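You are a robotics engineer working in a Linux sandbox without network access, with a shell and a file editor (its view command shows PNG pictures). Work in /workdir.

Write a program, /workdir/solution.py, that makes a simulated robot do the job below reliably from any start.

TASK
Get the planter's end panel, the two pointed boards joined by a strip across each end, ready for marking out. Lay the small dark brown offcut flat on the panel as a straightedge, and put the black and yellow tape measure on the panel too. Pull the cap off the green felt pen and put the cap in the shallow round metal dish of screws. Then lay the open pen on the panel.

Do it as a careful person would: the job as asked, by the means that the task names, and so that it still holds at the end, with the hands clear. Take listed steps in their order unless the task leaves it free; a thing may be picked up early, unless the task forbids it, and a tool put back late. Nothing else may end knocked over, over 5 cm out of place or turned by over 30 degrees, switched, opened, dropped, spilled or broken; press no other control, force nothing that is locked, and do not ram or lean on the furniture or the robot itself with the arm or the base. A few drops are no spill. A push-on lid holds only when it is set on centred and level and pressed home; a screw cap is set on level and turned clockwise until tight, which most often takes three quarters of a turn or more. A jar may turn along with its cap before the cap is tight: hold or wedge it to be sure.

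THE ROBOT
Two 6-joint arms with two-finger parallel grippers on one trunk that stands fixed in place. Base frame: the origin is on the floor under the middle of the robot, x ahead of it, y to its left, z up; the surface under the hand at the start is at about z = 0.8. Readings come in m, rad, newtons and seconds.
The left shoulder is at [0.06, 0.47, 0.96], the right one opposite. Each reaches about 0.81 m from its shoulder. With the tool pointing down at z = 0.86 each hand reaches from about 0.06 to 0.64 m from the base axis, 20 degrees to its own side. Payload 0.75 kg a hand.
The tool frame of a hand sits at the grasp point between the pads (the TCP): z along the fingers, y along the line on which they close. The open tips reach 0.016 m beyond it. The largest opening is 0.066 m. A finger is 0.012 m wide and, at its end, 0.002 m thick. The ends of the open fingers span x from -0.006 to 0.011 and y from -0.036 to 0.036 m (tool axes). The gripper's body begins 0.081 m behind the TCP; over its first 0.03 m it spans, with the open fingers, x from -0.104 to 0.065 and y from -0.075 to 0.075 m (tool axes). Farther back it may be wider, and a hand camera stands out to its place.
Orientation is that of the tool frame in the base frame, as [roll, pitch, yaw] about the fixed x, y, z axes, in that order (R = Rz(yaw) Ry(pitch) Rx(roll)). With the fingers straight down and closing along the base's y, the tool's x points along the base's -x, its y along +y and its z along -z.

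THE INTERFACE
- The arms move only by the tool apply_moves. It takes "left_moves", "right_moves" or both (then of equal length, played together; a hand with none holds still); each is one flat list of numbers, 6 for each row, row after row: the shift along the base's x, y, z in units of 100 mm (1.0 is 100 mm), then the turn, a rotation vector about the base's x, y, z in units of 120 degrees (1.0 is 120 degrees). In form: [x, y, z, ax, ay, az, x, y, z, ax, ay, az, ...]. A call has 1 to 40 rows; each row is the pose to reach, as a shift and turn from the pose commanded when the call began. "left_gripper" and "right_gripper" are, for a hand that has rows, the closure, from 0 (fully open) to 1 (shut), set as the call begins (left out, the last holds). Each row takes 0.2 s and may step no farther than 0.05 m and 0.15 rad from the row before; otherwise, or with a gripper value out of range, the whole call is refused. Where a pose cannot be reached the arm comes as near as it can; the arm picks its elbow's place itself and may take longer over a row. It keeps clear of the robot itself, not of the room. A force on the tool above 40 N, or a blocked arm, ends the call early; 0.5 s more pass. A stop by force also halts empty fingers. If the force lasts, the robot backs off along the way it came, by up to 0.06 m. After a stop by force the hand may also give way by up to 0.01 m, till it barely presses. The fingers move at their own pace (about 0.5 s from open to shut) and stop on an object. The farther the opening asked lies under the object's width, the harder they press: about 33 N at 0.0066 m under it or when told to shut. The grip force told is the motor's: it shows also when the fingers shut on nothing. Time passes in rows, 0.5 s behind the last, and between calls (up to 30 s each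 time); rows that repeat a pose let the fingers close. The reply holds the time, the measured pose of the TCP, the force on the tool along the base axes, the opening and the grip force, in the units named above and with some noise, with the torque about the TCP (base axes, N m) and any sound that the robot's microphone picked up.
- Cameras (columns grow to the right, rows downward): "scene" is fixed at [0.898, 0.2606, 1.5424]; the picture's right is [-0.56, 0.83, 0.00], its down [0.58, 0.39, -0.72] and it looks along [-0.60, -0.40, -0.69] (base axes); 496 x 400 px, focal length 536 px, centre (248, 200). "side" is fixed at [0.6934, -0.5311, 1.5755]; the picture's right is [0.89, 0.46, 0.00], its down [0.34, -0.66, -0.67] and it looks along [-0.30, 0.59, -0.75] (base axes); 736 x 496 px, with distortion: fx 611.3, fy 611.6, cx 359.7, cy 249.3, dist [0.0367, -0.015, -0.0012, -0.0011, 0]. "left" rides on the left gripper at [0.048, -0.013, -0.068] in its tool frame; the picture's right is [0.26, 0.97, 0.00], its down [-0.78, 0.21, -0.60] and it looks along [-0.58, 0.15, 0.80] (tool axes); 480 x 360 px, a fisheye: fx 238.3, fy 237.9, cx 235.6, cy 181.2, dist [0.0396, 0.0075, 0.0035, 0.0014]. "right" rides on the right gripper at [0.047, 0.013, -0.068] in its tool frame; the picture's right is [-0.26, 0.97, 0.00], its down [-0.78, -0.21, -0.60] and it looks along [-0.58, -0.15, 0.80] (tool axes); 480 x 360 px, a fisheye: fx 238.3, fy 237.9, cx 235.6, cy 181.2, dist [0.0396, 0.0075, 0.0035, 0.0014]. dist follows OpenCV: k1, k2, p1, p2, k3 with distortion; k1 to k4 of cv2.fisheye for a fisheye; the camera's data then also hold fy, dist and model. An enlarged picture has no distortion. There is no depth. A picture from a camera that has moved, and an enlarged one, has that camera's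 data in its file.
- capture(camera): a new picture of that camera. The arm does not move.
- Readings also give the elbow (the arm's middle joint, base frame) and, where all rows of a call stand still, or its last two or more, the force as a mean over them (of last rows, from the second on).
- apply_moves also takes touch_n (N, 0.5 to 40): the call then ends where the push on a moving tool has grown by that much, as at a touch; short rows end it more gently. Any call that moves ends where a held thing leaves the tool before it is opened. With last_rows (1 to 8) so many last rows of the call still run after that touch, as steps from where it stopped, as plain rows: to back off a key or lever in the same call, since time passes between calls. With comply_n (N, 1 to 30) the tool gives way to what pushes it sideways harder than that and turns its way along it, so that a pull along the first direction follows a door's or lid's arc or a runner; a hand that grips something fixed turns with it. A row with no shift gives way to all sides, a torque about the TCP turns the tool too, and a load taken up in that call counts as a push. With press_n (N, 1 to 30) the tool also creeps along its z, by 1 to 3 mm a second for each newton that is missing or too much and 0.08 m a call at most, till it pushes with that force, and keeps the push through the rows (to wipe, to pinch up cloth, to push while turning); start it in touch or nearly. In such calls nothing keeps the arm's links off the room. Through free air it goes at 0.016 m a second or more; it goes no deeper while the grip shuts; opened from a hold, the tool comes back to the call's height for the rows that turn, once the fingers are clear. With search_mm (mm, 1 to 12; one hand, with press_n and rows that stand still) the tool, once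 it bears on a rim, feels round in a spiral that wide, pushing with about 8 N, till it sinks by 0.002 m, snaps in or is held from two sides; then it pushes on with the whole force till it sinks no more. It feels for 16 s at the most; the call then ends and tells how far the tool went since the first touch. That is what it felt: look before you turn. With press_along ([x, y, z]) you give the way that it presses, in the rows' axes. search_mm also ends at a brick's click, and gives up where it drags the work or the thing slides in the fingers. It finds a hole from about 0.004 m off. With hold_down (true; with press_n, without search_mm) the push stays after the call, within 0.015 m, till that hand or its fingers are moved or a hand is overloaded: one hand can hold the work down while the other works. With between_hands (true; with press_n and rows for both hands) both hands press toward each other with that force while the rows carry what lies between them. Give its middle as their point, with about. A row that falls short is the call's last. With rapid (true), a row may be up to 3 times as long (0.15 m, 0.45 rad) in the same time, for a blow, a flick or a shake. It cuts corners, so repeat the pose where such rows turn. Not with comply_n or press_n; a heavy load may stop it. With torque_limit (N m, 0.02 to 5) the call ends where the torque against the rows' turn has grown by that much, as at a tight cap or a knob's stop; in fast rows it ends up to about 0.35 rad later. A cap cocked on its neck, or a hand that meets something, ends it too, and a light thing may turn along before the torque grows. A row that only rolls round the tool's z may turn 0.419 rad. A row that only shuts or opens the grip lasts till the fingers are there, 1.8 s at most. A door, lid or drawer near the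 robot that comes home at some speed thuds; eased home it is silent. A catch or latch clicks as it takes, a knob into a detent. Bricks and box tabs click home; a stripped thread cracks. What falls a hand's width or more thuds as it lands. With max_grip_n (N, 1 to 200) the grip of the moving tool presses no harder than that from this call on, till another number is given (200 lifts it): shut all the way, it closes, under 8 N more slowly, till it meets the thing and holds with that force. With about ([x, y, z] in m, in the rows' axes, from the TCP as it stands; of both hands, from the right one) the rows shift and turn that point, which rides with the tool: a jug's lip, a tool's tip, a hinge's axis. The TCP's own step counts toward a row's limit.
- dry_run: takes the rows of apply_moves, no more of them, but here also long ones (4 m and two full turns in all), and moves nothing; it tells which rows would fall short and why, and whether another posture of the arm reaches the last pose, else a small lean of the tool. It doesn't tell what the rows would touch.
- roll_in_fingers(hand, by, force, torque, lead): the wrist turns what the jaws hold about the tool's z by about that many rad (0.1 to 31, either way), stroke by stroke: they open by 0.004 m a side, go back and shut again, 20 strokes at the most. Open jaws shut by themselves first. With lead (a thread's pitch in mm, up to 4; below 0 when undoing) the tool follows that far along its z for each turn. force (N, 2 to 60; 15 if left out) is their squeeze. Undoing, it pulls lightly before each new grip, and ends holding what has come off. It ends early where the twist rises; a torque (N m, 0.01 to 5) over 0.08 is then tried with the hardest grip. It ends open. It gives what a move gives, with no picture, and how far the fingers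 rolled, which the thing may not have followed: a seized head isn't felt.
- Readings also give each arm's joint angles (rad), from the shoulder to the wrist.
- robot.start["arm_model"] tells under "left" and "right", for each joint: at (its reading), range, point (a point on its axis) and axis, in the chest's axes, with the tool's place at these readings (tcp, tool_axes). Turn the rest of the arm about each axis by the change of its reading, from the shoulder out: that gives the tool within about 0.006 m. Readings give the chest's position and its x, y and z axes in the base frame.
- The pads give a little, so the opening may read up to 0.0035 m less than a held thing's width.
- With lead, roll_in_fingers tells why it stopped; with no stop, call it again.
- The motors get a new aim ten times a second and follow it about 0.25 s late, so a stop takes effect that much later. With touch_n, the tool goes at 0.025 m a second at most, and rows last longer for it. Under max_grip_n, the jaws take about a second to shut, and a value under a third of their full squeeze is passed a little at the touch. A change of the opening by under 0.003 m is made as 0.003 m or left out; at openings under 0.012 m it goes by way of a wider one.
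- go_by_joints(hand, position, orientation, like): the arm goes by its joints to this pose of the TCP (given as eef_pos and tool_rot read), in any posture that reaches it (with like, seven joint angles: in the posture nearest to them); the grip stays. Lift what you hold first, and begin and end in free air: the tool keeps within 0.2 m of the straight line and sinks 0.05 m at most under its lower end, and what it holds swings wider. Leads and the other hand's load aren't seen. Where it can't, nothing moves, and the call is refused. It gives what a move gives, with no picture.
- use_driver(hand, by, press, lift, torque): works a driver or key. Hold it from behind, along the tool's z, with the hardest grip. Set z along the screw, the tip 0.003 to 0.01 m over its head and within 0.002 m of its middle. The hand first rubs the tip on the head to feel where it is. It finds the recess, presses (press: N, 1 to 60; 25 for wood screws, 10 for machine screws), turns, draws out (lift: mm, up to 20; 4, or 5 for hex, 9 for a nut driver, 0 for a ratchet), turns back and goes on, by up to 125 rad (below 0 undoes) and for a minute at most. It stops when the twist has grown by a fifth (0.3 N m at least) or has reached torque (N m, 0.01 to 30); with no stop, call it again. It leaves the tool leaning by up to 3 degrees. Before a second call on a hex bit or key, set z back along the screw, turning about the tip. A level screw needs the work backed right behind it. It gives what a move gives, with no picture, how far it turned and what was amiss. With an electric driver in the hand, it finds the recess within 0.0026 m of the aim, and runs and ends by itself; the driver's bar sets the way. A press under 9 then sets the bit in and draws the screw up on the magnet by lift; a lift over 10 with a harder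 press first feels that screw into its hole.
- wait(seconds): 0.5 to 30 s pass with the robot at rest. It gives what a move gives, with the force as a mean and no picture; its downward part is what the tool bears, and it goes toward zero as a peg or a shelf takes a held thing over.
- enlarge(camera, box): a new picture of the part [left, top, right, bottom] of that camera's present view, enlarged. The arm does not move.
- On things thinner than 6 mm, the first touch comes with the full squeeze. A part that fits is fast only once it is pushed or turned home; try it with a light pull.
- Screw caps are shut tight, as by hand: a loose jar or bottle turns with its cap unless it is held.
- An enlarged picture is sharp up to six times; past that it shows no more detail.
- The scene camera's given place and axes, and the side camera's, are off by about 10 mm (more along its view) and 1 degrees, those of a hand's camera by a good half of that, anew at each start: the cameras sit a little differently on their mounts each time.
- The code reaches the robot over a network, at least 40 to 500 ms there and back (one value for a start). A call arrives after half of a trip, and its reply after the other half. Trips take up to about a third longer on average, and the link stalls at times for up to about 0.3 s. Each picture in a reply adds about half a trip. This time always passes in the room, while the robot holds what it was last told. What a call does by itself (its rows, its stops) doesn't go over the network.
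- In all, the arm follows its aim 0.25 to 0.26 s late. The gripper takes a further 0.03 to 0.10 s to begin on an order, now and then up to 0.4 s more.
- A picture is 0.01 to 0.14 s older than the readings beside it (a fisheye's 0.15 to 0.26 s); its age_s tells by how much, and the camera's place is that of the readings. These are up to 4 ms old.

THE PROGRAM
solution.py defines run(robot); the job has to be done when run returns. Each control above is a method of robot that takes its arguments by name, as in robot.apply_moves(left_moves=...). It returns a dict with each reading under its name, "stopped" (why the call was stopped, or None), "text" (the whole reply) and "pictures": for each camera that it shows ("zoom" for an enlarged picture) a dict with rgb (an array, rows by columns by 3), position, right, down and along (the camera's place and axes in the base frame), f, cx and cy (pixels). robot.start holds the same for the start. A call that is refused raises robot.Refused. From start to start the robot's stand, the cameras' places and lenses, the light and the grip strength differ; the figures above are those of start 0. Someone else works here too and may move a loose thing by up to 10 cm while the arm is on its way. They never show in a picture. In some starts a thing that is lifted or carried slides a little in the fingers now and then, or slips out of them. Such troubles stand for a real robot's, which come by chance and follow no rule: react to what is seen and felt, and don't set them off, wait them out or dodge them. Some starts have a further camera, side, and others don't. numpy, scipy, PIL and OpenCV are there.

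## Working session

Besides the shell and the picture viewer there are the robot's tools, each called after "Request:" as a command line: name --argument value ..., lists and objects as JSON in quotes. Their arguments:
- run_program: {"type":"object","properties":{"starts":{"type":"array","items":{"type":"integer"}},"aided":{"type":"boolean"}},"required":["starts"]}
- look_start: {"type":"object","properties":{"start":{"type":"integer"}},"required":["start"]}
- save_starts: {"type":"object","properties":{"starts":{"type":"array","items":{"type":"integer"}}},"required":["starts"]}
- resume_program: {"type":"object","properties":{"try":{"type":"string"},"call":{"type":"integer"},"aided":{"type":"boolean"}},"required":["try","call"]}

Start 0 reads:
time_s: 0.0
left_eef_pos: [0.3352, 0.1136, 1.0047]
left_tool_rot: [3.133, -0.007, -3.141]
left_ft_force: [0.0, -0.8, 0.1]
left_ft_torque: [-0.03, -0.03, 0.03]
left_width: 0.0659
left_grip_force: 0.0
left_joint angles: [0.913, 0.328, 0.0, 1.311, 0.0, 1.515, 0.913]
left_elbow: [0.154, 0.3488, 1.2249]
right_eef_pos: [0.4114, -0.2378, 1.0048]
right_tool_rot: [-3.134, -0.01, -3.14]
right_ft_force: [-0.4, 0.1, -0.3]
right_ft_torque: [0.03, -0.05, -0.04]
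right_width: 0.0659
right_grip_force: 0.1
right_joint angles: [0.585, 0.227, 0.0, 1.457, 0.0, 1.47, 0.581]
right_elbow: [0.165, -0.401, 1.2391]
chest position: [0.0001, -0.0, 0.9598]
chest axes: [[1.0, 0.0, 0.0], [0.0, 1.0, 0.0], [0.0, 0.0, 1.0]]
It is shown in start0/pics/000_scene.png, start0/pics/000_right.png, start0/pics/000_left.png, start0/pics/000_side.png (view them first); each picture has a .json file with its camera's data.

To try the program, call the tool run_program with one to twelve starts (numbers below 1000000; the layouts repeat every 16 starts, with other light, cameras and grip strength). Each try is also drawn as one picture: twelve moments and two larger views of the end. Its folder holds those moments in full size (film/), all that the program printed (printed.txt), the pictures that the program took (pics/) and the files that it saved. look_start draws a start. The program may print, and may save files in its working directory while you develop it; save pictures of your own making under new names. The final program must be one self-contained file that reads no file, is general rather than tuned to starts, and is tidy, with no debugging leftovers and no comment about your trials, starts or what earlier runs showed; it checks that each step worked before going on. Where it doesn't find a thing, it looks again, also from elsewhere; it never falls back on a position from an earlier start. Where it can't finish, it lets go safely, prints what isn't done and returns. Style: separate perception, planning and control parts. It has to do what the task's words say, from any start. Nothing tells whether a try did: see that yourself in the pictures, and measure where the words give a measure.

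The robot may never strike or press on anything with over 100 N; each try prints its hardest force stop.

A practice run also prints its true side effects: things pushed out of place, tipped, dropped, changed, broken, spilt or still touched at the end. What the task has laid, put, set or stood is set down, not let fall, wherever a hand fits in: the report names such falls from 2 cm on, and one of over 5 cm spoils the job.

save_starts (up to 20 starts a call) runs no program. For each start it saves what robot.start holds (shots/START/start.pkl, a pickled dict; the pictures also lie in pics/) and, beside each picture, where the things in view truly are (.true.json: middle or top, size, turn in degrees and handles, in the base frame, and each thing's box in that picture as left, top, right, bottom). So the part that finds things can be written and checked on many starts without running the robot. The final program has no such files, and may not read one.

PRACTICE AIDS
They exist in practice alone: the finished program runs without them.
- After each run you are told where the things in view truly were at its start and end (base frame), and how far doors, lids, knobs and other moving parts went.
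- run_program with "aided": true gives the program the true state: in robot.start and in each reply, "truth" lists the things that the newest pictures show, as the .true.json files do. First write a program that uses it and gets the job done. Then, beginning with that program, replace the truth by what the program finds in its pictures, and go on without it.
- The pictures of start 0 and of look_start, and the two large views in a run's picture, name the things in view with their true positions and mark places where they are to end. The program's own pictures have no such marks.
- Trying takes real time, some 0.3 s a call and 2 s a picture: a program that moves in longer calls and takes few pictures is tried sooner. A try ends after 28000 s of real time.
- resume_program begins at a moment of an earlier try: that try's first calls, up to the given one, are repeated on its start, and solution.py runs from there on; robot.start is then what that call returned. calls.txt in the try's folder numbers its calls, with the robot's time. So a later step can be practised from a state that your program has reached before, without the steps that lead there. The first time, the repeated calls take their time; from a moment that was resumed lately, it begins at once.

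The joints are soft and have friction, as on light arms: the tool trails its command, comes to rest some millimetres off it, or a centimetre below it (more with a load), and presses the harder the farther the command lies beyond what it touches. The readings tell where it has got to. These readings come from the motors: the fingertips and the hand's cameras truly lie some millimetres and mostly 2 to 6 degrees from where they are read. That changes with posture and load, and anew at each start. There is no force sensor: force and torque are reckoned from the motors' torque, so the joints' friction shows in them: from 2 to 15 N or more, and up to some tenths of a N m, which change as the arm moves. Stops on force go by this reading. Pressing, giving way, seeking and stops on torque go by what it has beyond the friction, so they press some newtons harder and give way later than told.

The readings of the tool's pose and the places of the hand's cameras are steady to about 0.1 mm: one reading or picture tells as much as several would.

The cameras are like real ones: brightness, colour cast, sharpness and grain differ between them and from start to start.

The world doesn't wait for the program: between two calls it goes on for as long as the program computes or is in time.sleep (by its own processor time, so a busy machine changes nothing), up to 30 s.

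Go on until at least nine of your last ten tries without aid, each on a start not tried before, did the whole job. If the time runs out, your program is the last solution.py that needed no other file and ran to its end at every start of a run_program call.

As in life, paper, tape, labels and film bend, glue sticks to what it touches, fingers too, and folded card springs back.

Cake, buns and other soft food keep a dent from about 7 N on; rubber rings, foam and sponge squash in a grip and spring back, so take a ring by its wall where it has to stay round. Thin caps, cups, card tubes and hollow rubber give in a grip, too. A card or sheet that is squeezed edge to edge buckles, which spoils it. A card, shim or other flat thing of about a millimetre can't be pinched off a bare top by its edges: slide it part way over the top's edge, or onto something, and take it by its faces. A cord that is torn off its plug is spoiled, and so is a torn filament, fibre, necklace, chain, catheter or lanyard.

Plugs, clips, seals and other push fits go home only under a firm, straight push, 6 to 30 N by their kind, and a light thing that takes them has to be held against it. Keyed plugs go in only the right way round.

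```bash
cd /workdir && ls -laR . | head -50 && cat start0/pics/*.json; nproc; free -g; python3 -c "import cv2, scipy, numpy, sys; print(cv2.__version__, scipy.__version__, numpy.__version__, sys.version)"; pip list 2>/dev/null
```

```text
.:
total 16
drwxr-xr-x  4 agent agent 4096 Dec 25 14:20 .
drwxr-xr-x 22 root  root  4096 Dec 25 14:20 ..
drwxr-xr-x  2 agent agent 4096 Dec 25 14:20 pics
drwxr-xr-x  3 agent agent 4096 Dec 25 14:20 start0

./pics:
total 8
drwxr-xr-x 2 agent agent 4096 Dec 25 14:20 .
drwxr-xr-x 4 agent agent 4096 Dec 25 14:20 ..

./start0:
total 12
drwxr-xr-x 3 agent agent 4096 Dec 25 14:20 .
drwxr-xr-x 4 agent agent 4096 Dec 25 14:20 ..
drwxr-xr-x 2 agent agent 4096 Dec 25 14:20 pics

./start0/pics:
total 1544
drwxr-xr-x 2 agent agent   4096 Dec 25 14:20 .
drwxr-xr-x 3 agent agent   4096 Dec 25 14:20 ..
-rw-r--r-- 1 agent agent    269 Jan  1  1970 000_left.json
-rw-r--r-- 1 agent agent 313475 Jan  1  1970 000_left.png
-rw-r--r-- 1 agent agent    275 Jan  1  1970 000_right.json
-rw-r--r-- 1 agent agent 266041 Jan  1  1970 000_right.png
-rw-r--r-- 1 agent agent    195 Jan  1  1970 000_scene.json
-rw-r--r-- 1 agent agent 342389 Jan  1  1970 000_scene.png
-rw-r--r-- 1 agent agent    277 Jan  1  1970 000_side.json
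-rw-r--r-- 1 agent agent 628634 Jan  1  1970 000_side.png
{"position": [0.2877, 0.1, 1.072], "right": [-0.2564, 0.9665, 0.0102], "down": [0.7802, 0.2007, 0.5924], "along": [0.5706, 0.1598, -0.8056], "f": 238.3, "cx": 235.6, "cy": 181.2, "fy": 237.9, "dist": [0.0396, 0.0075, 0.0035, 0.0014], "model": "fisheye", "age_s": 0.195}{"position": [0.3644, -0.2252, 1.0745], "right": [0.2542, 0.967, -0.0104], "down": [0.7826, -0.1993, 0.5898], "along": [0.5683, -0.1581, -0.8074], "f": 238.3, "cx": 235.6, "cy": 181.2, "fy": 237.9, "dist": [0.0396, 0.0075, 0.0035, 0.0014], "model": "fisheye", "age_s": 0.212}{"position": [0.898, 0.2606, 1.5424], "right": [-0.5562, 0.831, 0.0], "down": [0.577, 0.3862, -0.7196], "along": [-0.5981, -0.4003, -0.6943], "f": 536.4, "cx": 248.0, "cy": 200.0, "age_s": 0.014}{"position": [0.6934, -0.5311, 1.5755], "right": [0.8895, 0.4569, 0.0], "down": [0.3405, -0.6629, -0.6668], "along": [-0.3046, 0.5931, -0.7453], "f": 611.3, "cx": 359.7, "cy": 249.3, "fy": 611.6, "dist": [0.0367, -0.015, -0.0012, -0.0011, 0], "model": "radial", "age_s": 0.014}2
               total        used        free      shared  buff/cache   available
Mem:               3           0           3           0           0           3
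Swap:              0           0           0
4.12.0 1.16.1 2.3.5 3.13.15 (main, Aug  5 2026, 12:25:43) [GCC 15.3.0]
```

View /workdir/start0/pics/000_scene.png

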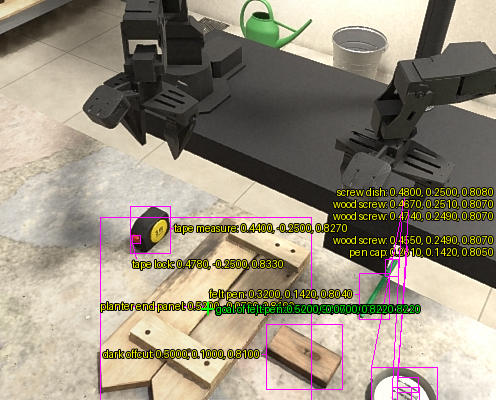

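View /workdir/start0/pics/000_side.png

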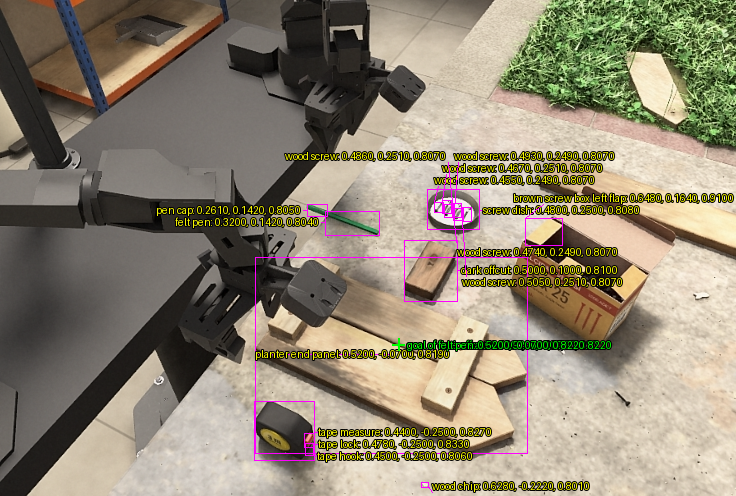

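View /workdir/start0/pics/000_left.png

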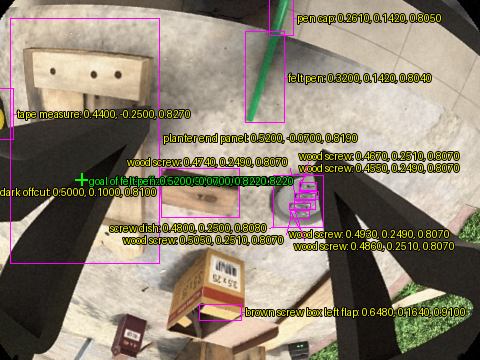

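View /workdir/start0/pics/000_right.png

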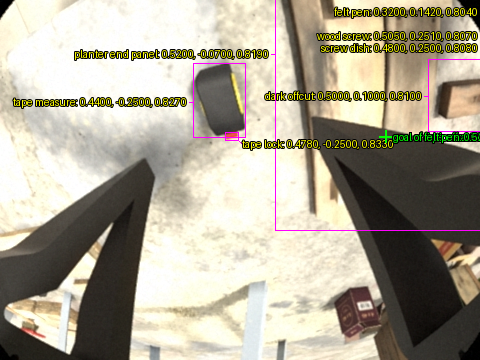

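Request:
save_starts --starts '[0,1,2,3,4,5,6,7,8,9,10,11,12,13,14,15]'

```text
shots/0: start.pkl, pics/000_scene.true.json, pics/000_right.true.json, pics/000_left.true.json, pics/000_side.true.json
shots/1: start.pkl, pics/000_scene.true.json, pics/000_right.true.json, pics/000_left.true.json, pics/000_side.true.json
shots/2: start.pkl, pics/000_scene.true.json, pics/000_right.true.json, pics/000_left.true.json, pics/000_side.true.json
shots/3: start.pkl, pics/000_scene.true.json, pics/000_right.true.json, pics/000_left.true.json, pics/000_side.true.json
shots/4: start.pkl, pics/000_scene.true.json, pics/000_right.true.json, pics/000_left.true.json, pics/000_side.true.json
shots/5: start.pkl, pics/000_scene.true.json, pics/000_right.true.json, pics/000_left.true.json, pics/000_side.true.json
shots/6: start.pkl, pics/000_scene.true.json, pics/000_right.true.json, pics/000_left.true.json, pics/000_side.true.json
shots/7: start.pkl, pics/000_scene.true.json, pics/000_right.true.json, pics/000_left.true.json, pics/000_side.true.json
shots/8: start.pkl, pics/000_scene.true.json, pics/000_right.true.json, pics/000_left.true.json, pics/000_side.true.json
shots/9: start.pkl, pics/000_scene.true.json, pics/000_right.true.json, pics/000_left.true.json, pics/000_side.true.json
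shots/10: start.pkl, pics/000_scene.true.json, pics/000_right.true.json, pics/000_left.true.json, pics/000_side.true.json
shots/11: start.pkl, pics/000_scene.true.json, pics/000_right.true.json, pics/000_left.true.json, pics/000_side.true.json
shots/12: start.pkl, pics/000_scene.true.json, pics/000_right.true.json, pics/000_left.true.json, pics/000_side.true.json
shots/13: start.pkl, pics/000_scene.true.json, pics/000_right.true.json, pics/000_left.true.json, pics/000_side.true.json
shots/14: start.pkl, pics/000_scene.true.json, pics/000_right.true.json, pics/000_left.true.json, pics/000_side.true.json
shots/15: start.pkl, pics/000_scene.true.json, pics/000_right.true.json, pics/000_left.true.json, pics/000_side.true.json
```

```bash
cd /workdir && ls shots/0 shots/0/pics && python3 -c "
import pickle, json
s=pickle.load(open('shots/0/start.pkl','rb'))
for k,v in s.items():
    if k=='pictures':
        for c,p in v.items(): print(c,{a:(b if a!='rgb' else b.shape) for a,b in p.items()})
    else: print(k,repr(v))
for t in json.load(open('shots/0/pics/000_side.true.json')): print(t)
"; head -c 1500 shots/0/pics/000_left.true.json
```

```text
shots/0:
pics
start.pkl

shots/0/pics:
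000_left.json
000_left.png
000_left.true.json
000_right.json
000_right.png
000_right.true.json
000_scene.json
000_scene.png
000_scene.true.json
000_side.json
000_side.png
000_side.true.json
stopped None
text 'time_s: 0.0\nleft_eef_pos: [0.3352, 0.1136, 1.0047]\nleft_tool_rot: [3.133, -0.007, -3.141]\nleft_ft_force: [0.0, -0.8, 0.1]\nleft_ft_torque: [-0.03, -0.03, 0.03]\nleft_width: 0.0659\nleft_grip_force: 0.0\nleft_joint angles: [0.913, 0.328, 0.0, 1.311, 0.0, 1.515, 0.913]\nleft_elbow: [0.154, 0.3488, 1.2249]\nright_eef_pos: [0.4114, -0.2378, 1.0048]\nright_tool_rot: [-3.134, -0.01, -3.14]\nright_ft_force: [-0.4, 0.1, -0.3]\nright_ft_torque: [0.03, -0.05, -0.04]\nright_width: 0.0659\nright_grip_force: 0.1\nright_joint angles: [0.585, 0.227, 0.0, 1.457, 0.0, 1.47, 0.581]\nright_elbow: [0.165, -0.401, 1.2391]\nchest position: [0.0001, -0.0, 0.9598]\nchest axes: [[1.0, 0.0, 0.0], [0.0, 1.0, 0.0], [0.0, 0.0, 1.0]]'
time_s 0.0
left_eef_pos [0.3352, 0.1136, 1.0047]
left_tool_rot [3.133, -0.007, -3.141]
left_ft_force [0.0, -0.8, 0.1]
left_ft_torque [-0.03, -0.03, 0.03]
left_width 0.0659
left_grip_force 0.0
left_joint angles [0.913, 0.328, 0.0, 1.311, 0.0, 1.515, 0.913]
left_elbow [0.154, 0.3488, 1.2249]
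right_eef_pos [0.4114, -0.2378, 1.0048]
right_tool_rot [-3.134, -0.01, -3.14]
right_ft_force [-0.4, 0.1, -0.3]
right_ft_torque [0.03, -0.05, -0.04]
right_width 0.0659
right_grip_force 0.1
right_joint angles [0.585, 0.227, 0.0, 1.457, 0.0, 1.47, 0.581]
right_elbow [0.165, -0.401, 1.2391]
chest position [0.0001, -0.0, 0.9598]
chest axes [[1.0, 0.0, 0.0], [0.0, 1.0, 0.0], [0.0, 0.0, 1.0]]
scene {'position': array([0.898 , 0.2606, 1.5424]), 'right': array([-0.5562,  0.831 ,  0.    ]), 'down': array([ 0.577 ,  0.3862, -0.7196]), 'along': array([-0.5981, -0.4003, -0.6943]), 'f': 536.4, 'cx': 248.0, 'cy': 200.0, 'age_s': 0.014, 'rgb': (400, 496, 3)}
right {'position': array([ 0.3644, -0.2252,  1.0745]), 'right': array([ 0.2542,  0.967 , -0.0104]), 'down': array([ 0.7826, -0.1993,  0.5898]), 'along': array([ 0.5683, -0.1581, -0.8074]), 'f': 238.3, 'cx': 235.6, 'cy': 181.2, 'fy': 237.9, 'dist': array([0.0396, 0.0075, 0.0035, 0.0014]), 'model': 'fisheye', 'age_s': 0.212, 'rgb': (360, 480, 3)}
left {'position': array([0.2877, 0.1   , 1.072 ]), 'right': array([-0.2564,  0.9665,  0.0102]), 'down': array([0.7802, 0.2007, 0.5924]), 'along': array([ 0.5706,  0.1598, -0.8056]), 'f': 238.3, 'cx': 235.6, 'cy': 181.2, 'fy': 237.9, 'dist': array([0.0396, 0.0075, 0.0035, 0.0014]), 'model': 'fisheye', 'age_s': 0.195, 'rgb': (360, 480, 3)}
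side {'position': array([ 0.6934, -0.5311,  1.5755]), 'right': array([0.8895, 0.4569, 0.    ]), 'down': array([ 0.3405, -0.6629, -0.6668]), 'along': array([-0.3046,  0.5931, -0.7453]), 'f': 611.3, 'cx': 359.7, 'cy': 249.3, 'fy': 611.6, 'dist': array([ 0.0367, -0.015 , -0.0012, -0.0011,  0.    ]), 'model': 'radial', 'age_s': 0.014, 'rgb': (496, 736, 3)}
arm_model {'left': {'at': [0.91298, 0.32847, 0.0, 1.31039, 0.0, 1.51407, 0.91281], 'range': [[-3.05433, 3.05433], [-1.81514, 1.22173], [0.0, 0.0], [0.03491, 3.10669], [-3.05433, 3.05433], [-1.8326, 2.19911], [-3.05433, 3.05433]], 'point': [[0.06, 0.47, -0.048], [0.06, 0.47, 0.0], [0.06, 0.47, 0.0], [0.1536, 0.3488, 0.2648], [0.2756, 0.1909, 0.2512], [0.3366, 0.112, 0.2444], [0.3359, 0.1129, 0.1396]], 'axis': [[0.0, 0.0, -1.0], [0.7914, 0.6114, 0.0], [0.0, 0.0, 0.0], [0.7914, 0.6114, 0.0], [-0.6099, 0.7895, 0.068], [0.7914, 0.6114, 0.0], [0.007, -0.009, 0.9999]], 'slides': [False, False, False, False, False, False, False], 'tcp': [0.3353, 0.1137, 0.0446], 'tool_axes': [[-1.0, -0.0005, 0.0062], [-0.0005, 1.0, 0.009], [-0.0062, 0.009, -0.9999]]}, 'right': {'at': [0.58416, 0.22742, 0.0, 1.4577, -0.00035, 1.46922, 0.58189], 'range': [[-3.05433, 3.05433], [-1.81514, 1.22173], [0.0, 0.0], [0.03491, 3.10669], [-3.05433, 3.05433], [-1.8326, 2.19911], [-3.05433, 3.05433]], 'point': [[0.06, -0.47, -0.0481], [0.06, -0.47, 0.0], [0.06, -0.47, 0.0], [0.1648, -0.4007, 0.2788], [0.3306, -0.2911, 0.256], [0.4134, -0.2363, 0.2446], [0.4124, -0.2371, 0.1399]], 'axis': [[0.0, 0.0, 1.0], [-0.5515, 0.8342, 0.0], [0.0, 0.0, 0.0], [-0.5515, 0.8342, 0.0], [0.8287, 0.5479, -0.1141], [-0.5515, 0.8341, -0.0004], [-0.0104, -0.0074, -0.9999]], 'slides': [False, False, False, False, False, False, False], 'tcp': [0.4114, -0.2378, 0.0449], 'tool_axes': [[-1.0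, -0.0015, 0.0097], [-0.0016, 1.0, -0.0074], [-0.0096, -0.0074, -0.9999]]}}
time_s
things
{"time_s": 0.0, "things": [{"name": "dark offcut", "centre": [0.5, 0.1, 0.81], "size": [0.102, 0.05, 0.021], "yaw": -90.0, "tilt": 0, "foot_top_z": [0.8, 0.821], "box": [161, 168, 239, 217]}, {"name": "planter end panel", "centre": [0.52, -0.07, 0.819], "size": [0.373, 0.179, 0.036], "yaw": 0.0, "tilt": 0, "foot_top_z": [0.8, 0.837], "box": [10, 18, 159, 263]}, {"name": "tape measure", "centre": [0.44, -0.25, 0.827], "size": [0.069, 0.034, 0.054], "yaw": 0.0, "tilt": 0, "foot_top_z": [0.8, 0.854], "box": [-39, 88, 13, 139]}, {"name": "felt pen", "centre": [0.32, 0.142, 0.804], "size": [0.009, 0.008, 0.13], "yaw": -91.0, "tilt": 90, "foot_top_z": [0.798, 0.81], "box": [245, 31, 284, 122]}, {"name": "tape lock", "centre": [0.478, -0.25, 0.833], "handles": [[0.481, -0.25, 0.834]], "moves": "slides", "axis": [0.0, 0.0, 1.0], "now": -0.0, "shut_open": [0.0, 0.008]}, {"name": "tape hook", "centre": [0.45, -0.25, 0.806], "handles": [[0.476, -0.25, 0.805]], "moves": "slides", "axis": [1.0, 0.0, -0.02], "now": -0.0, "shut_open": [0.0, 0.056]}, {"name": "pen cap", "centre": [0.261, 0.142, 0.805], "size": [0.012, 0.01, 0.037], "yaw": -91.0, "tilt": 90, "foot_top_z": [0.797, 0.812], "box": [269, -3, 293, 35]}, {"name": "wood screw", "centre": [0.455, 0.249, 0.807], "size": [0.008, 0.008, 0.032], "yaw": -12.0, "tilt": 86, "foot_top_z": [0.8, 0.813], "box": [299, 182, 316, 190]}, {"name": "wood screw", "centre": [0.474, 0.249, 0.807], "size": [0.008, 0.008, 0.032], "yaw": -12.0, "tilt": 86
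```

```bash
cd /workdir && cat > show_truth.py <<'E'
import json,glob,sys,pickle
for s in sys.argv[1:]:
    T={}
    for f in sorted(glob.glob(f'shots/{s}/pics/*.true.json')):
        for t in json.load(open(f))['things']:
            T[(t['name'],tuple(t['centre']))]=t
    st=pickle.load(open(f'shots/{s}/start.pkl','rb'))
    print('==',s,st['left_eef_pos'],st['right_eef_pos'],list(st['pictures']), st['chest position'])
    for k,t in sorted(T.items()):
        if t['name'] in('wood screw','tape hook','tape lock') and s!='0': continue
        print('  ',t['name'],t['centre'],t.get('size'),t.get('yaw'),t.get('tilt'),t.get('foot_top_z'), {k:v for k,v in t.items() if k not in('name','centre','size','yaw','tilt','foot_top_z','box')} if s=='0' else '')
E
python3 show_truth.py 0 1 2 3 4 5 6 7 8 9 10 11 12 13 14 15
python3 - <<'E'
import cv2,numpy as np
for cam,sc in(('scene',1),('side',0.68),('left',1),('right',1)):
    ims=[cv2.imread(f'/workdir/shots/{s}/pics/000_{cam}.png') for s in range(16)]
    ims=[cv2.resize(i,(496,400) if cam=='scene' else (496,340)) if i is not None else np.zeros((340,496,3),np.uint8) for i in ims]
    cv2.imwrite(f'/workdir/pics/all_{cam}.png',np.vstack([np.hstack(ims[r*4:r*4+4]) for r in range(4)]))
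E
```

```text
== 0 [0.3352, 0.1136, 1.0047] [0.4114, -0.2378, 1.0048] ['scene', 'right', 'left', 'side'] [0.0001, -0.0, 0.9598]
   brown screw box left flap [0.648, 0.164, 0.91] None None None None {'handles': [[0.656, 0.161, 0.91]], 'moves': 'turns', 'axis': [-0.32, -0.95, 0.0], 'pivot': [0.636, 0.168, 0.908], 'now': 6.0, 'shut_open': [0.0, 110.0]}
   dark offcut [0.5, 0.1, 0.81] [0.102, 0.05, 0.021] -90.0 0 [0.8, 0.821] {}
   felt pen [0.32, 0.142, 0.804] [0.009, 0.008, 0.13] -91.0 90 [0.798, 0.81] {}
   pen cap [0.261, 0.142, 0.805] [0.012, 0.01, 0.037] -91.0 90 [0.797, 0.812] {}
   planter end panel [0.52, -0.07, 0.819] [0.373, 0.179, 0.036] 0.0 0 [0.8, 0.837] {}
   screw dish [0.48, 0.25, 0.808] [0.092, 0.09, 0.015] -90.0 0 [0.8, 0.815] {}
   tape hook [0.45, -0.25, 0.806] None None None None {'handles': [[0.476, -0.25, 0.805]], 'moves': 'slides', 'axis': [1.0, 0.0, -0.02], 'now': -0.0, 'shut_open': [0.0, 0.056]}
   tape lock [0.478, -0.25, 0.833] None None None None {'handles': [[0.481, -0.25, 0.834]], 'moves': 'slides', 'axis': [0.0, 0.0, 1.0], 'now': -0.0, 'shut_open': [0.0, 0.008]}
   tape measure [0.44, -0.25, 0.827] [0.069, 0.034, 0.054] 0.0 0 [0.8, 0.854] {}
   wood chip [0.628, -0.222, 0.801] [0.009, 0.006, 0.002] -30.0 0 [0.8, 0.802] {}
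   wood screw [0.455, 0.249, 0.807] [0.008, 0.008, 0.032] -12.0 86 [0.8, 0.813] {}
   wood screw [0.467, 0.251, 0.807] [0.008, 0.008, 0.032] 168.0 86 [0.8, 0.813] {}
   wood screw [0.474, 0.249, 0.807] [0.008, 0.008, 0.032] -12.0 86 [0.8, 0.813] {}
   wood screw [0.486, 0.251, 0.807] [0.008, 0.008, 0.032] 168.0 86 [0.8, 0.813] {}
   wood screw [0.493, 0.249, 0.807] [0.008, 0.008, 0.032] -12.0 86 [0.8, 0.813] {}
   wood screw [0.505, 0.251, 0.807] [0.008, 0.008, 0.032] 168.0 86 [0.8, 0.813] {}
== 1 [0.3167, 0.7278, 1.017] [0.3386, -0.1044, 1.0415] ['scene', 'right', 'left', 'side'] [0.0001, 0.0001, 0.96]
   dark offcut [0.55, 0.15, 0.81] [0.102, 0.05, 0.021] -90.0 0 [0.8, 0.821] 
   felt pen [0.37, 0.192, 0.804] [0.009, 0.008, 0.13] -91.0 90 [0.798, 0.81] 
   pen cap [0.311, 0.192, 0.805] [0.012, 0.01, 0.037] -91.0 90 [0.797, 0.812] 
   planter end panel [0.57, -0.02, 0.819] [0.373, 0.179, 0.036] 0.0 0 [0.8, 0.837] 
   tape measure [0.49, -0.2, 0.827] [0.069, 0.034, 0.054] 0.0 0 [0.8, 0.854] 
== 2 [0.3143, 0.7282, 0.9912] [0.2603, -0.1276, 1.08] ['scene', 'right', 'left', 'side'] [0.0001, 0.0001, 0.9599]
   dark offcut [0.5, 0.15, 0.81] [0.102, 0.05, 0.021] -90.0 0 [0.8, 0.821] 
   felt pen [0.32, 0.192, 0.804] [0.009, 0.008, 0.13] -91.0 90 [0.798, 0.81] 
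   pen cap [0.261, 0.192, 0.805] [0.012, 0.01, 0.037] -91.0 90 [0.797, 0.812] 
   planter end panel [0.52, -0.02, 0.819] [0.373, 0.179, 0.036] 0.0 0 [0.8, 0.837] 
   tape measure [0.44, -0.2, 0.827] [0.069, 0.034, 0.054] 0.0 0 [0.8, 0.854] 
== 3 [0.3303, 0.1286, 1.0047] [0.3075, -0.1757, 1.0832] ['scene', 'right', 'left', 'side'] [-0.0, -0.0, 0.9601]
   brown screw box [0.713, 0.142, 0.854] [0.161, 0.077, 0.108] -18.0 0 [0.8, 0.908] 
   brown screw box left flap [0.648, 0.164, 0.91] None None None None 
   brown screw box lock tab [0.703, 0.112, 0.912] None None None None 
   dark offcut [0.5, 0.1, 0.81] [0.102, 0.05, 0.021] -90.0 0 [0.8, 0.821] 
   felt pen [0.32, 0.142, 0.804] [0.009, 0.008, 0.13] -91.0 90 [0.798, 0.81] 
   pen cap [0.261, 0.142, 0.805] [0.012, 0.01, 0.037] -91.0 90 [0.797, 0.812] 
   planter end panel [0.52, -0.07, 0.819] [0.373, 0.179, 0.036] 0.0 0 [0.8, 0.837] 
   screw dish [0.48, 0.25, 0.808] [0.092, 0.09, 0.015] -90.0 0 [0.8, 0.815] 
   tape measure [0.44, -0.25, 0.827] [0.069, 0.034, 0.054] 0.0 0 [0.8, 0.854] 
== 4 [0.3614, 0.2106, 1.0479] [0.3347, -0.1144, 1.0038] ['scene', 'right', 'left', 'side'] [-0.0001, 0.0001, 0.9602]
   brown screw box left flap [0.698, 0.214, 0.91] None None None None 
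   brown screw box lid [0.788, 0.27, 0.913] None None None None 
   brown screw box lock tab [0.753, 0.163, 0.912] None None None None 
   dark offcut [0.55, 0.15, 0.81] [0.102, 0.05, 0.021] -90.0 0 [0.8, 0.821] 
   felt pen [0.37, 0.192, 0.804] [0.009, 0.008, 0.13] -91.0 90 [0.798, 0.81] 
   pen cap [0.311, 0.192, 0.805] [0.012, 0.01, 0.037] -91.0 90 [0.797, 0.812] 
   planter end panel [0.57, -0.02, 0.819] [0.373, 0.179, 0.036] 0.0 0 [0.8, 0.837] 
   screw dish [0.53, 0.3, 0.808] [0.092, 0.09, 0.015] -90.0 0 [0.8, 0.815] 
   tape measure [0.49, -0.2, 0.827] [0.069, 0.034, 0.054] 0.0 0 [0.8, 0.854] 
== 5 [0.3225, 0.1457, 1.0631] [0.3174, -0.1559, 1.0542] ['scene', 'right', 'left', 'side'] [-0.0001, 0.0, 0.9601]
   brown screw box left flap [0.648, 0.214, 0.91] None None None None 
   dark offcut [0.5, 0.15, 0.81] [0.102, 0.05, 0.021] -90.0 0 [0.8, 0.821] 
   felt pen [0.32, 0.192, 0.804] [0.009, 0.008, 0.13] -91.0 90 [0.798, 0.81] 
   pen cap [0.261, 0.192, 0.805] [0.012, 0.01, 0.037] -91.0 90 [0.797, 0.812] 
   planter end panel [0.52, -0.02, 0.819] [0.373, 0.179, 0.036] 0.0 0 [0.8, 0.837] 
   screw dish [0.48, 0.3, 0.808] [0.092, 0.09, 0.015] -90.0 0 [0.8, 0.815] 
   tape measure [0.44, -0.2, 0.827] [0.069, 0.034, 0.054] 0.0 0 [0.8, 0.854] 
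   wood chip [0.628, -0.172, 0.801] [0.009, 0.006, 0.002] -30.0 0 [0.8, 0.802] 
== 6 [0.2817, 0.0706, 1.0605] [0.2684, -0.1102, 1.0632] ['scene', 'right', 'left', 'side'] [-0.0, 0.0001, 0.9602]
   brown screw box left flap [0.648, 0.164, 0.91] None None None None 
   brown screw box lock tab [0.703, 0.113, 0.912] None None None None 
   dark offcut [0.5, 0.1, 0.81] [0.102, 0.05, 0.021] -90.0 0 [0.8, 0.821] 
   felt pen [0.32, 0.142, 0.804] [0.009, 0.008, 0.13] -91.0 90 [0.798, 0.81] 
   pen cap [0.261, 0.142, 0.805] [0.012, 0.01, 0.037] -91.0 90 [0.797, 0.812] 
   planter end panel [0.52, -0.07, 0.819] [0.373, 0.179, 0.036] 0.0 0 [0.8, 0.837] 
   screw dish [0.48, 0.25, 0.808] [0.092, 0.09, 0.015] -90.0 0 [0.8, 0.815] 
   tape measure [0.44, -0.25, 0.827] [0.069, 0.034, 0.054] 0.0 0 [0.8, 0.854] 
== 7 [0.272, 0.1018, 1.0687] [0.3752, -0.1854, 1.0049] ['scene', 'right', 'left', 'side'] [0.0, -0.0, 0.9599]
   dark offcut [0.55, 0.15, 0.81] [0.102, 0.05, 0.021] -90.0 0 [0.8, 0.821] 
   felt pen [0.37, 0.192, 0.804] [0.009, 0.008, 0.13] -91.0 90 [0.798, 0.81] 
   pen cap [0.311, 0.192, 0.805] [0.012, 0.01, 0.037] -91.0 90 [0.797, 0.812] 
   planter end panel [0.57, -0.02, 0.819] [0.373, 0.179, 0.036] 0.0 0 [0.8, 0.837] 
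   screw dish [0.53, 0.3, 0.808] [0.092, 0.09, 0.015] -90.0 0 [0.8, 0.815] 
   tape measure [0.49, -0.2, 0.827] [0.069, 0.034, 0.054] 0.0 0 [0.8, 0.854] 
== 8 [0.2709, 0.1036, 1.0644] [0.3269, -0.1363, 1.0334] ['scene', 'right', 'left', 'side'] [0.0001, -0.0, 0.9599]
   brown screw box left flap [0.648, 0.214, 0.91] None None None None 
   dark offcut [0.5, 0.15, 0.81] [0.102, 0.05, 0.021] -90.0 0 [0.8, 0.821] 
   felt pen [0.32, 0.192, 0.804] [0.009, 0.008, 0.13] -91.0 90 [0.798, 0.81] 
   pen cap [0.261, 0.192, 0.805] [0.012, 0.01, 0.037] -91.0 90 [0.797, 0.812] 
   planter end panel [0.52, -0.02, 0.819] [0.373, 0.179, 0.036] 0.0 0 [0.8, 0.837] 
   screw dish [0.48, 0.3, 0.808] [0.092, 0.09, 0.015] -90.0 0 [0.8, 0.815] 
   tape measure [0.44, -0.2, 0.827] [0.069, 0.034, 0.054] 0.0 0 [0.8, 0.854] 
== 9 [0.2652, 0.118, 1.0723] [0.3784, -0.1781, 1.0047] ['scene', 'right', 'left', 'side'] [0.0001, 0.0, 0.9601]
   brown screw box left flap [0.648, 0.164, 0.91] None None None None 
   dark offcut [0.5, 0.1, 0.81] [0.102, 0.05, 0.021] -90.0 0 [0.8, 0.821] 
   felt pen [0.32, 0.142, 0.804] [0.009, 0.008, 0.13] -91.0 90 [0.798, 0.81] 
   pen cap [0.261, 0.142, 0.805] [0.012, 0.01, 0.037] -91.0 90 [0.797, 0.812] 
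   planter end panel [0.52, -0.07, 0.819] [0.373, 0.179, 0.036] 0.0 0 [0.8, 0.837] 
   screw dish [0.48, 0.25, 0.808] [0.092, 0.09, 0.015] -90.0 0 [0.8, 0.815] 
   tape measure [0.44, -0.25, 0.827] [0.069, 0.034, 0.054] 0.0 0 [0.8, 0.854] 
   wood chip [0.628, -0.222, 0.801] [0.009, 0.006, 0.002] -30.0 0 [0.8, 0.802] 
== 10 [0.317, 0.7277, 1.0522] [0.336, -0.1132, 1.0047] ['scene', 'right', 'left', 'side'] [-0.0001, -0.0, 0.9597]
   dark offcut [0.55, 0.15, 0.81] [0.102, 0.05, 0.021] -90.0 0 [0.8, 0.821] 
   felt pen [0.37, 0.192, 0.804] [0.009, 0.008, 0.13] -91.0 90 [0.798, 0.81] 
   pen cap [0.311, 0.192, 0.805] [0.012, 0.01, 0.037] -91.0 90 [0.797, 0.812] 
   planter end panel [0.57, -0.02, 0.819] [0.373, 0.179, 0.036] 0.0 0 [0.8, 0.837] 
   tape measure [0.49, -0.2, 0.827] [0.069, 0.034, 0.054] 0.0 0 [0.8, 0.854] 
== 11 [0.3219, 0.1482, 1.0527] [0.3191, -0.154, 1.0358] ['scene', 'right', 'left', 'side'] [-0.0, 0.0001, 0.9601]
   brown screw box left flap [0.648, 0.214, 0.91] None None None None 
   dark offcut [0.5, 0.15, 0.81] [0.102, 0.05, 0.021] -90.0 0 [0.8, 0.821] 
   felt pen [0.32, 0.192, 0.804] [0.009, 0.008, 0.13] -91.0 90 [0.798, 0.81] 
   pen cap [0.261, 0.192, 0.805] [0.012, 0.01, 0.037] -91.0 90 [0.797, 0.812] 
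   planter end panel [0.52, -0.02, 0.819] [0.373, 0.179, 0.036] 0.0 0 [0.8, 0.837] 
   screw dish [0.48, 0.3, 0.808] [0.092, 0.09, 0.015] -90.0 0 [0.8, 0.815] 
   tape measure [0.44, -0.2, 0.827] [0.069, 0.034, 0.054] 0.0 0 [0.8, 0.854] 
   wood chip [0.628, -0.172, 0.801] [0.009, 0.006, 0.002] -30.0 0 [0.8, 0.802] 
== 12 [0.2672, 0.1137, 1.0869] [0.3249, -0.1398, 1.0049] ['scene', 'right', 'left', 'side'] [0.0, -0.0, 0.96]
   brown screw box left flap [0.648, 0.164, 0.91] None None None None 
   dark offcut [0.5, 0.1, 0.81] [0.102, 0.05, 0.021] -90.0 0 [0.8, 0.821] 
   felt pen [0.32, 0.142, 0.804] [0.009, 0.008, 0.13] -91.0 90 [0.798, 0.81] 
   pen cap [0.261, 0.142, 0.805] [0.012, 0.01, 0.037] -91.0 90 [0.797, 0.812] 
   planter end panel [0.52, -0.07, 0.819] [0.373, 0.179, 0.036] 0.0 0 [0.8, 0.837] 
   screw dish [0.48, 0.25, 0.808] [0.092, 0.09, 0.015] -90.0 0 [0.8, 0.815] 
   tape measure [0.44, -0.25, 0.827] [0.069, 0.034, 0.054] 0.0 0 [0.8, 0.854] 
== 13 [0.3156, 0.7266, 0.9913] [0.3411, -0.0959, 1.0439] ['scene', 'right', 'left', 'side'] [-0.0001, 0.0002, 0.96]
   dark offcut [0.55, 0.15, 0.81] [0.102, 0.05, 0.021] -90.0 0 [0.8, 0.821] 
   felt pen [0.37, 0.192, 0.804] [0.009, 0.008, 0.13] -91.0 90 [0.798, 0.81] 
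   pen cap [0.311, 0.192, 0.805] [0.012, 0.01, 0.037] -91.0 90 [0.797, 0.812] 
   planter end panel [0.57, -0.02, 0.819] [0.373, 0.179, 0.036] 0.0 0 [0.8, 0.837] 
   tape measure [0.49, -0.2, 0.827] [0.069, 0.034, 0.054] 0.0 0 [0.8, 0.854] 
== 14 [0.323, 0.1453, 1.0257] [0.2607, -0.1274, 1.0937] ['scene', 'right', 'left', 'side'] [0.0002, 0.0001, 0.9601]
   brown screw box left flap [0.648, 0.214, 0.91] None None None None 
   brown screw box lock tab [0.703, 0.163, 0.912] None None None None 
   dark offcut [0.5, 0.15, 0.81] [0.102, 0.05, 0.021] -90.0 0 [0.8, 0.821] 
   felt pen [0.32, 0.192, 0.804] [0.009, 0.008, 0.13] -91.0 90 [0.798, 0.81] 
   pen cap [0.261, 0.192, 0.805] [0.012, 0.01, 0.037] -91.0 90 [0.797, 0.812] 
   planter end panel [0.52, -0.02, 0.819] [0.373, 0.179, 0.036] 0.0 0 [0.8, 0.837] 
   screw dish [0.48, 0.3, 0.808] [0.092, 0.09, 0.015] -90.0 0 [0.8, 0.815] 
   tape measure [0.44, -0.2, 0.827] [0.069, 0.034, 0.054] 0.0 0 [0.8, 0.854] 
== 15 [0.3256, 0.1398, 1.0048] [0.3553, -0.2212, 1.0536] ['scene', 'right', 'left', 'side'] [-0.0001, 0.0001, 0.9599]
   brown screw box left flap [0.648, 0.164, 0.91] None None None None 
   dark offcut [0.5, 0.1, 0.81] [0.102, 0.05, 0.021] -90.0 0 [0.8, 0.821] 
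   felt pen [0.32, 0.142, 0.804] [0.009, 0.008, 0.13] -91.0 90 [0.798, 0.81] 
   pen cap [0.261, 0.142, 0.805] [0.012, 0.01, 0.037] -91.0 90 [0.797, 0.812] 
   planter end panel [0.52, -0.07, 0.819] [0.373, 0.179, 0.036] 0.0 0 [0.8, 0.837] 
   screw dish [0.48, 0.25, 0.808] [0.092, 0.09, 0.015] -90.0 0 [0.8, 0.815] 
   tape measure [0.44, -0.25, 0.827] [0.069, 0.034, 0.054] 0.0 0 [0.8, 0.854] 
   wood chip [0.628, -0.222, 0.801] [0.009, 0.006, 0.002] -30.0 0 [0.8, 0.802] 
```

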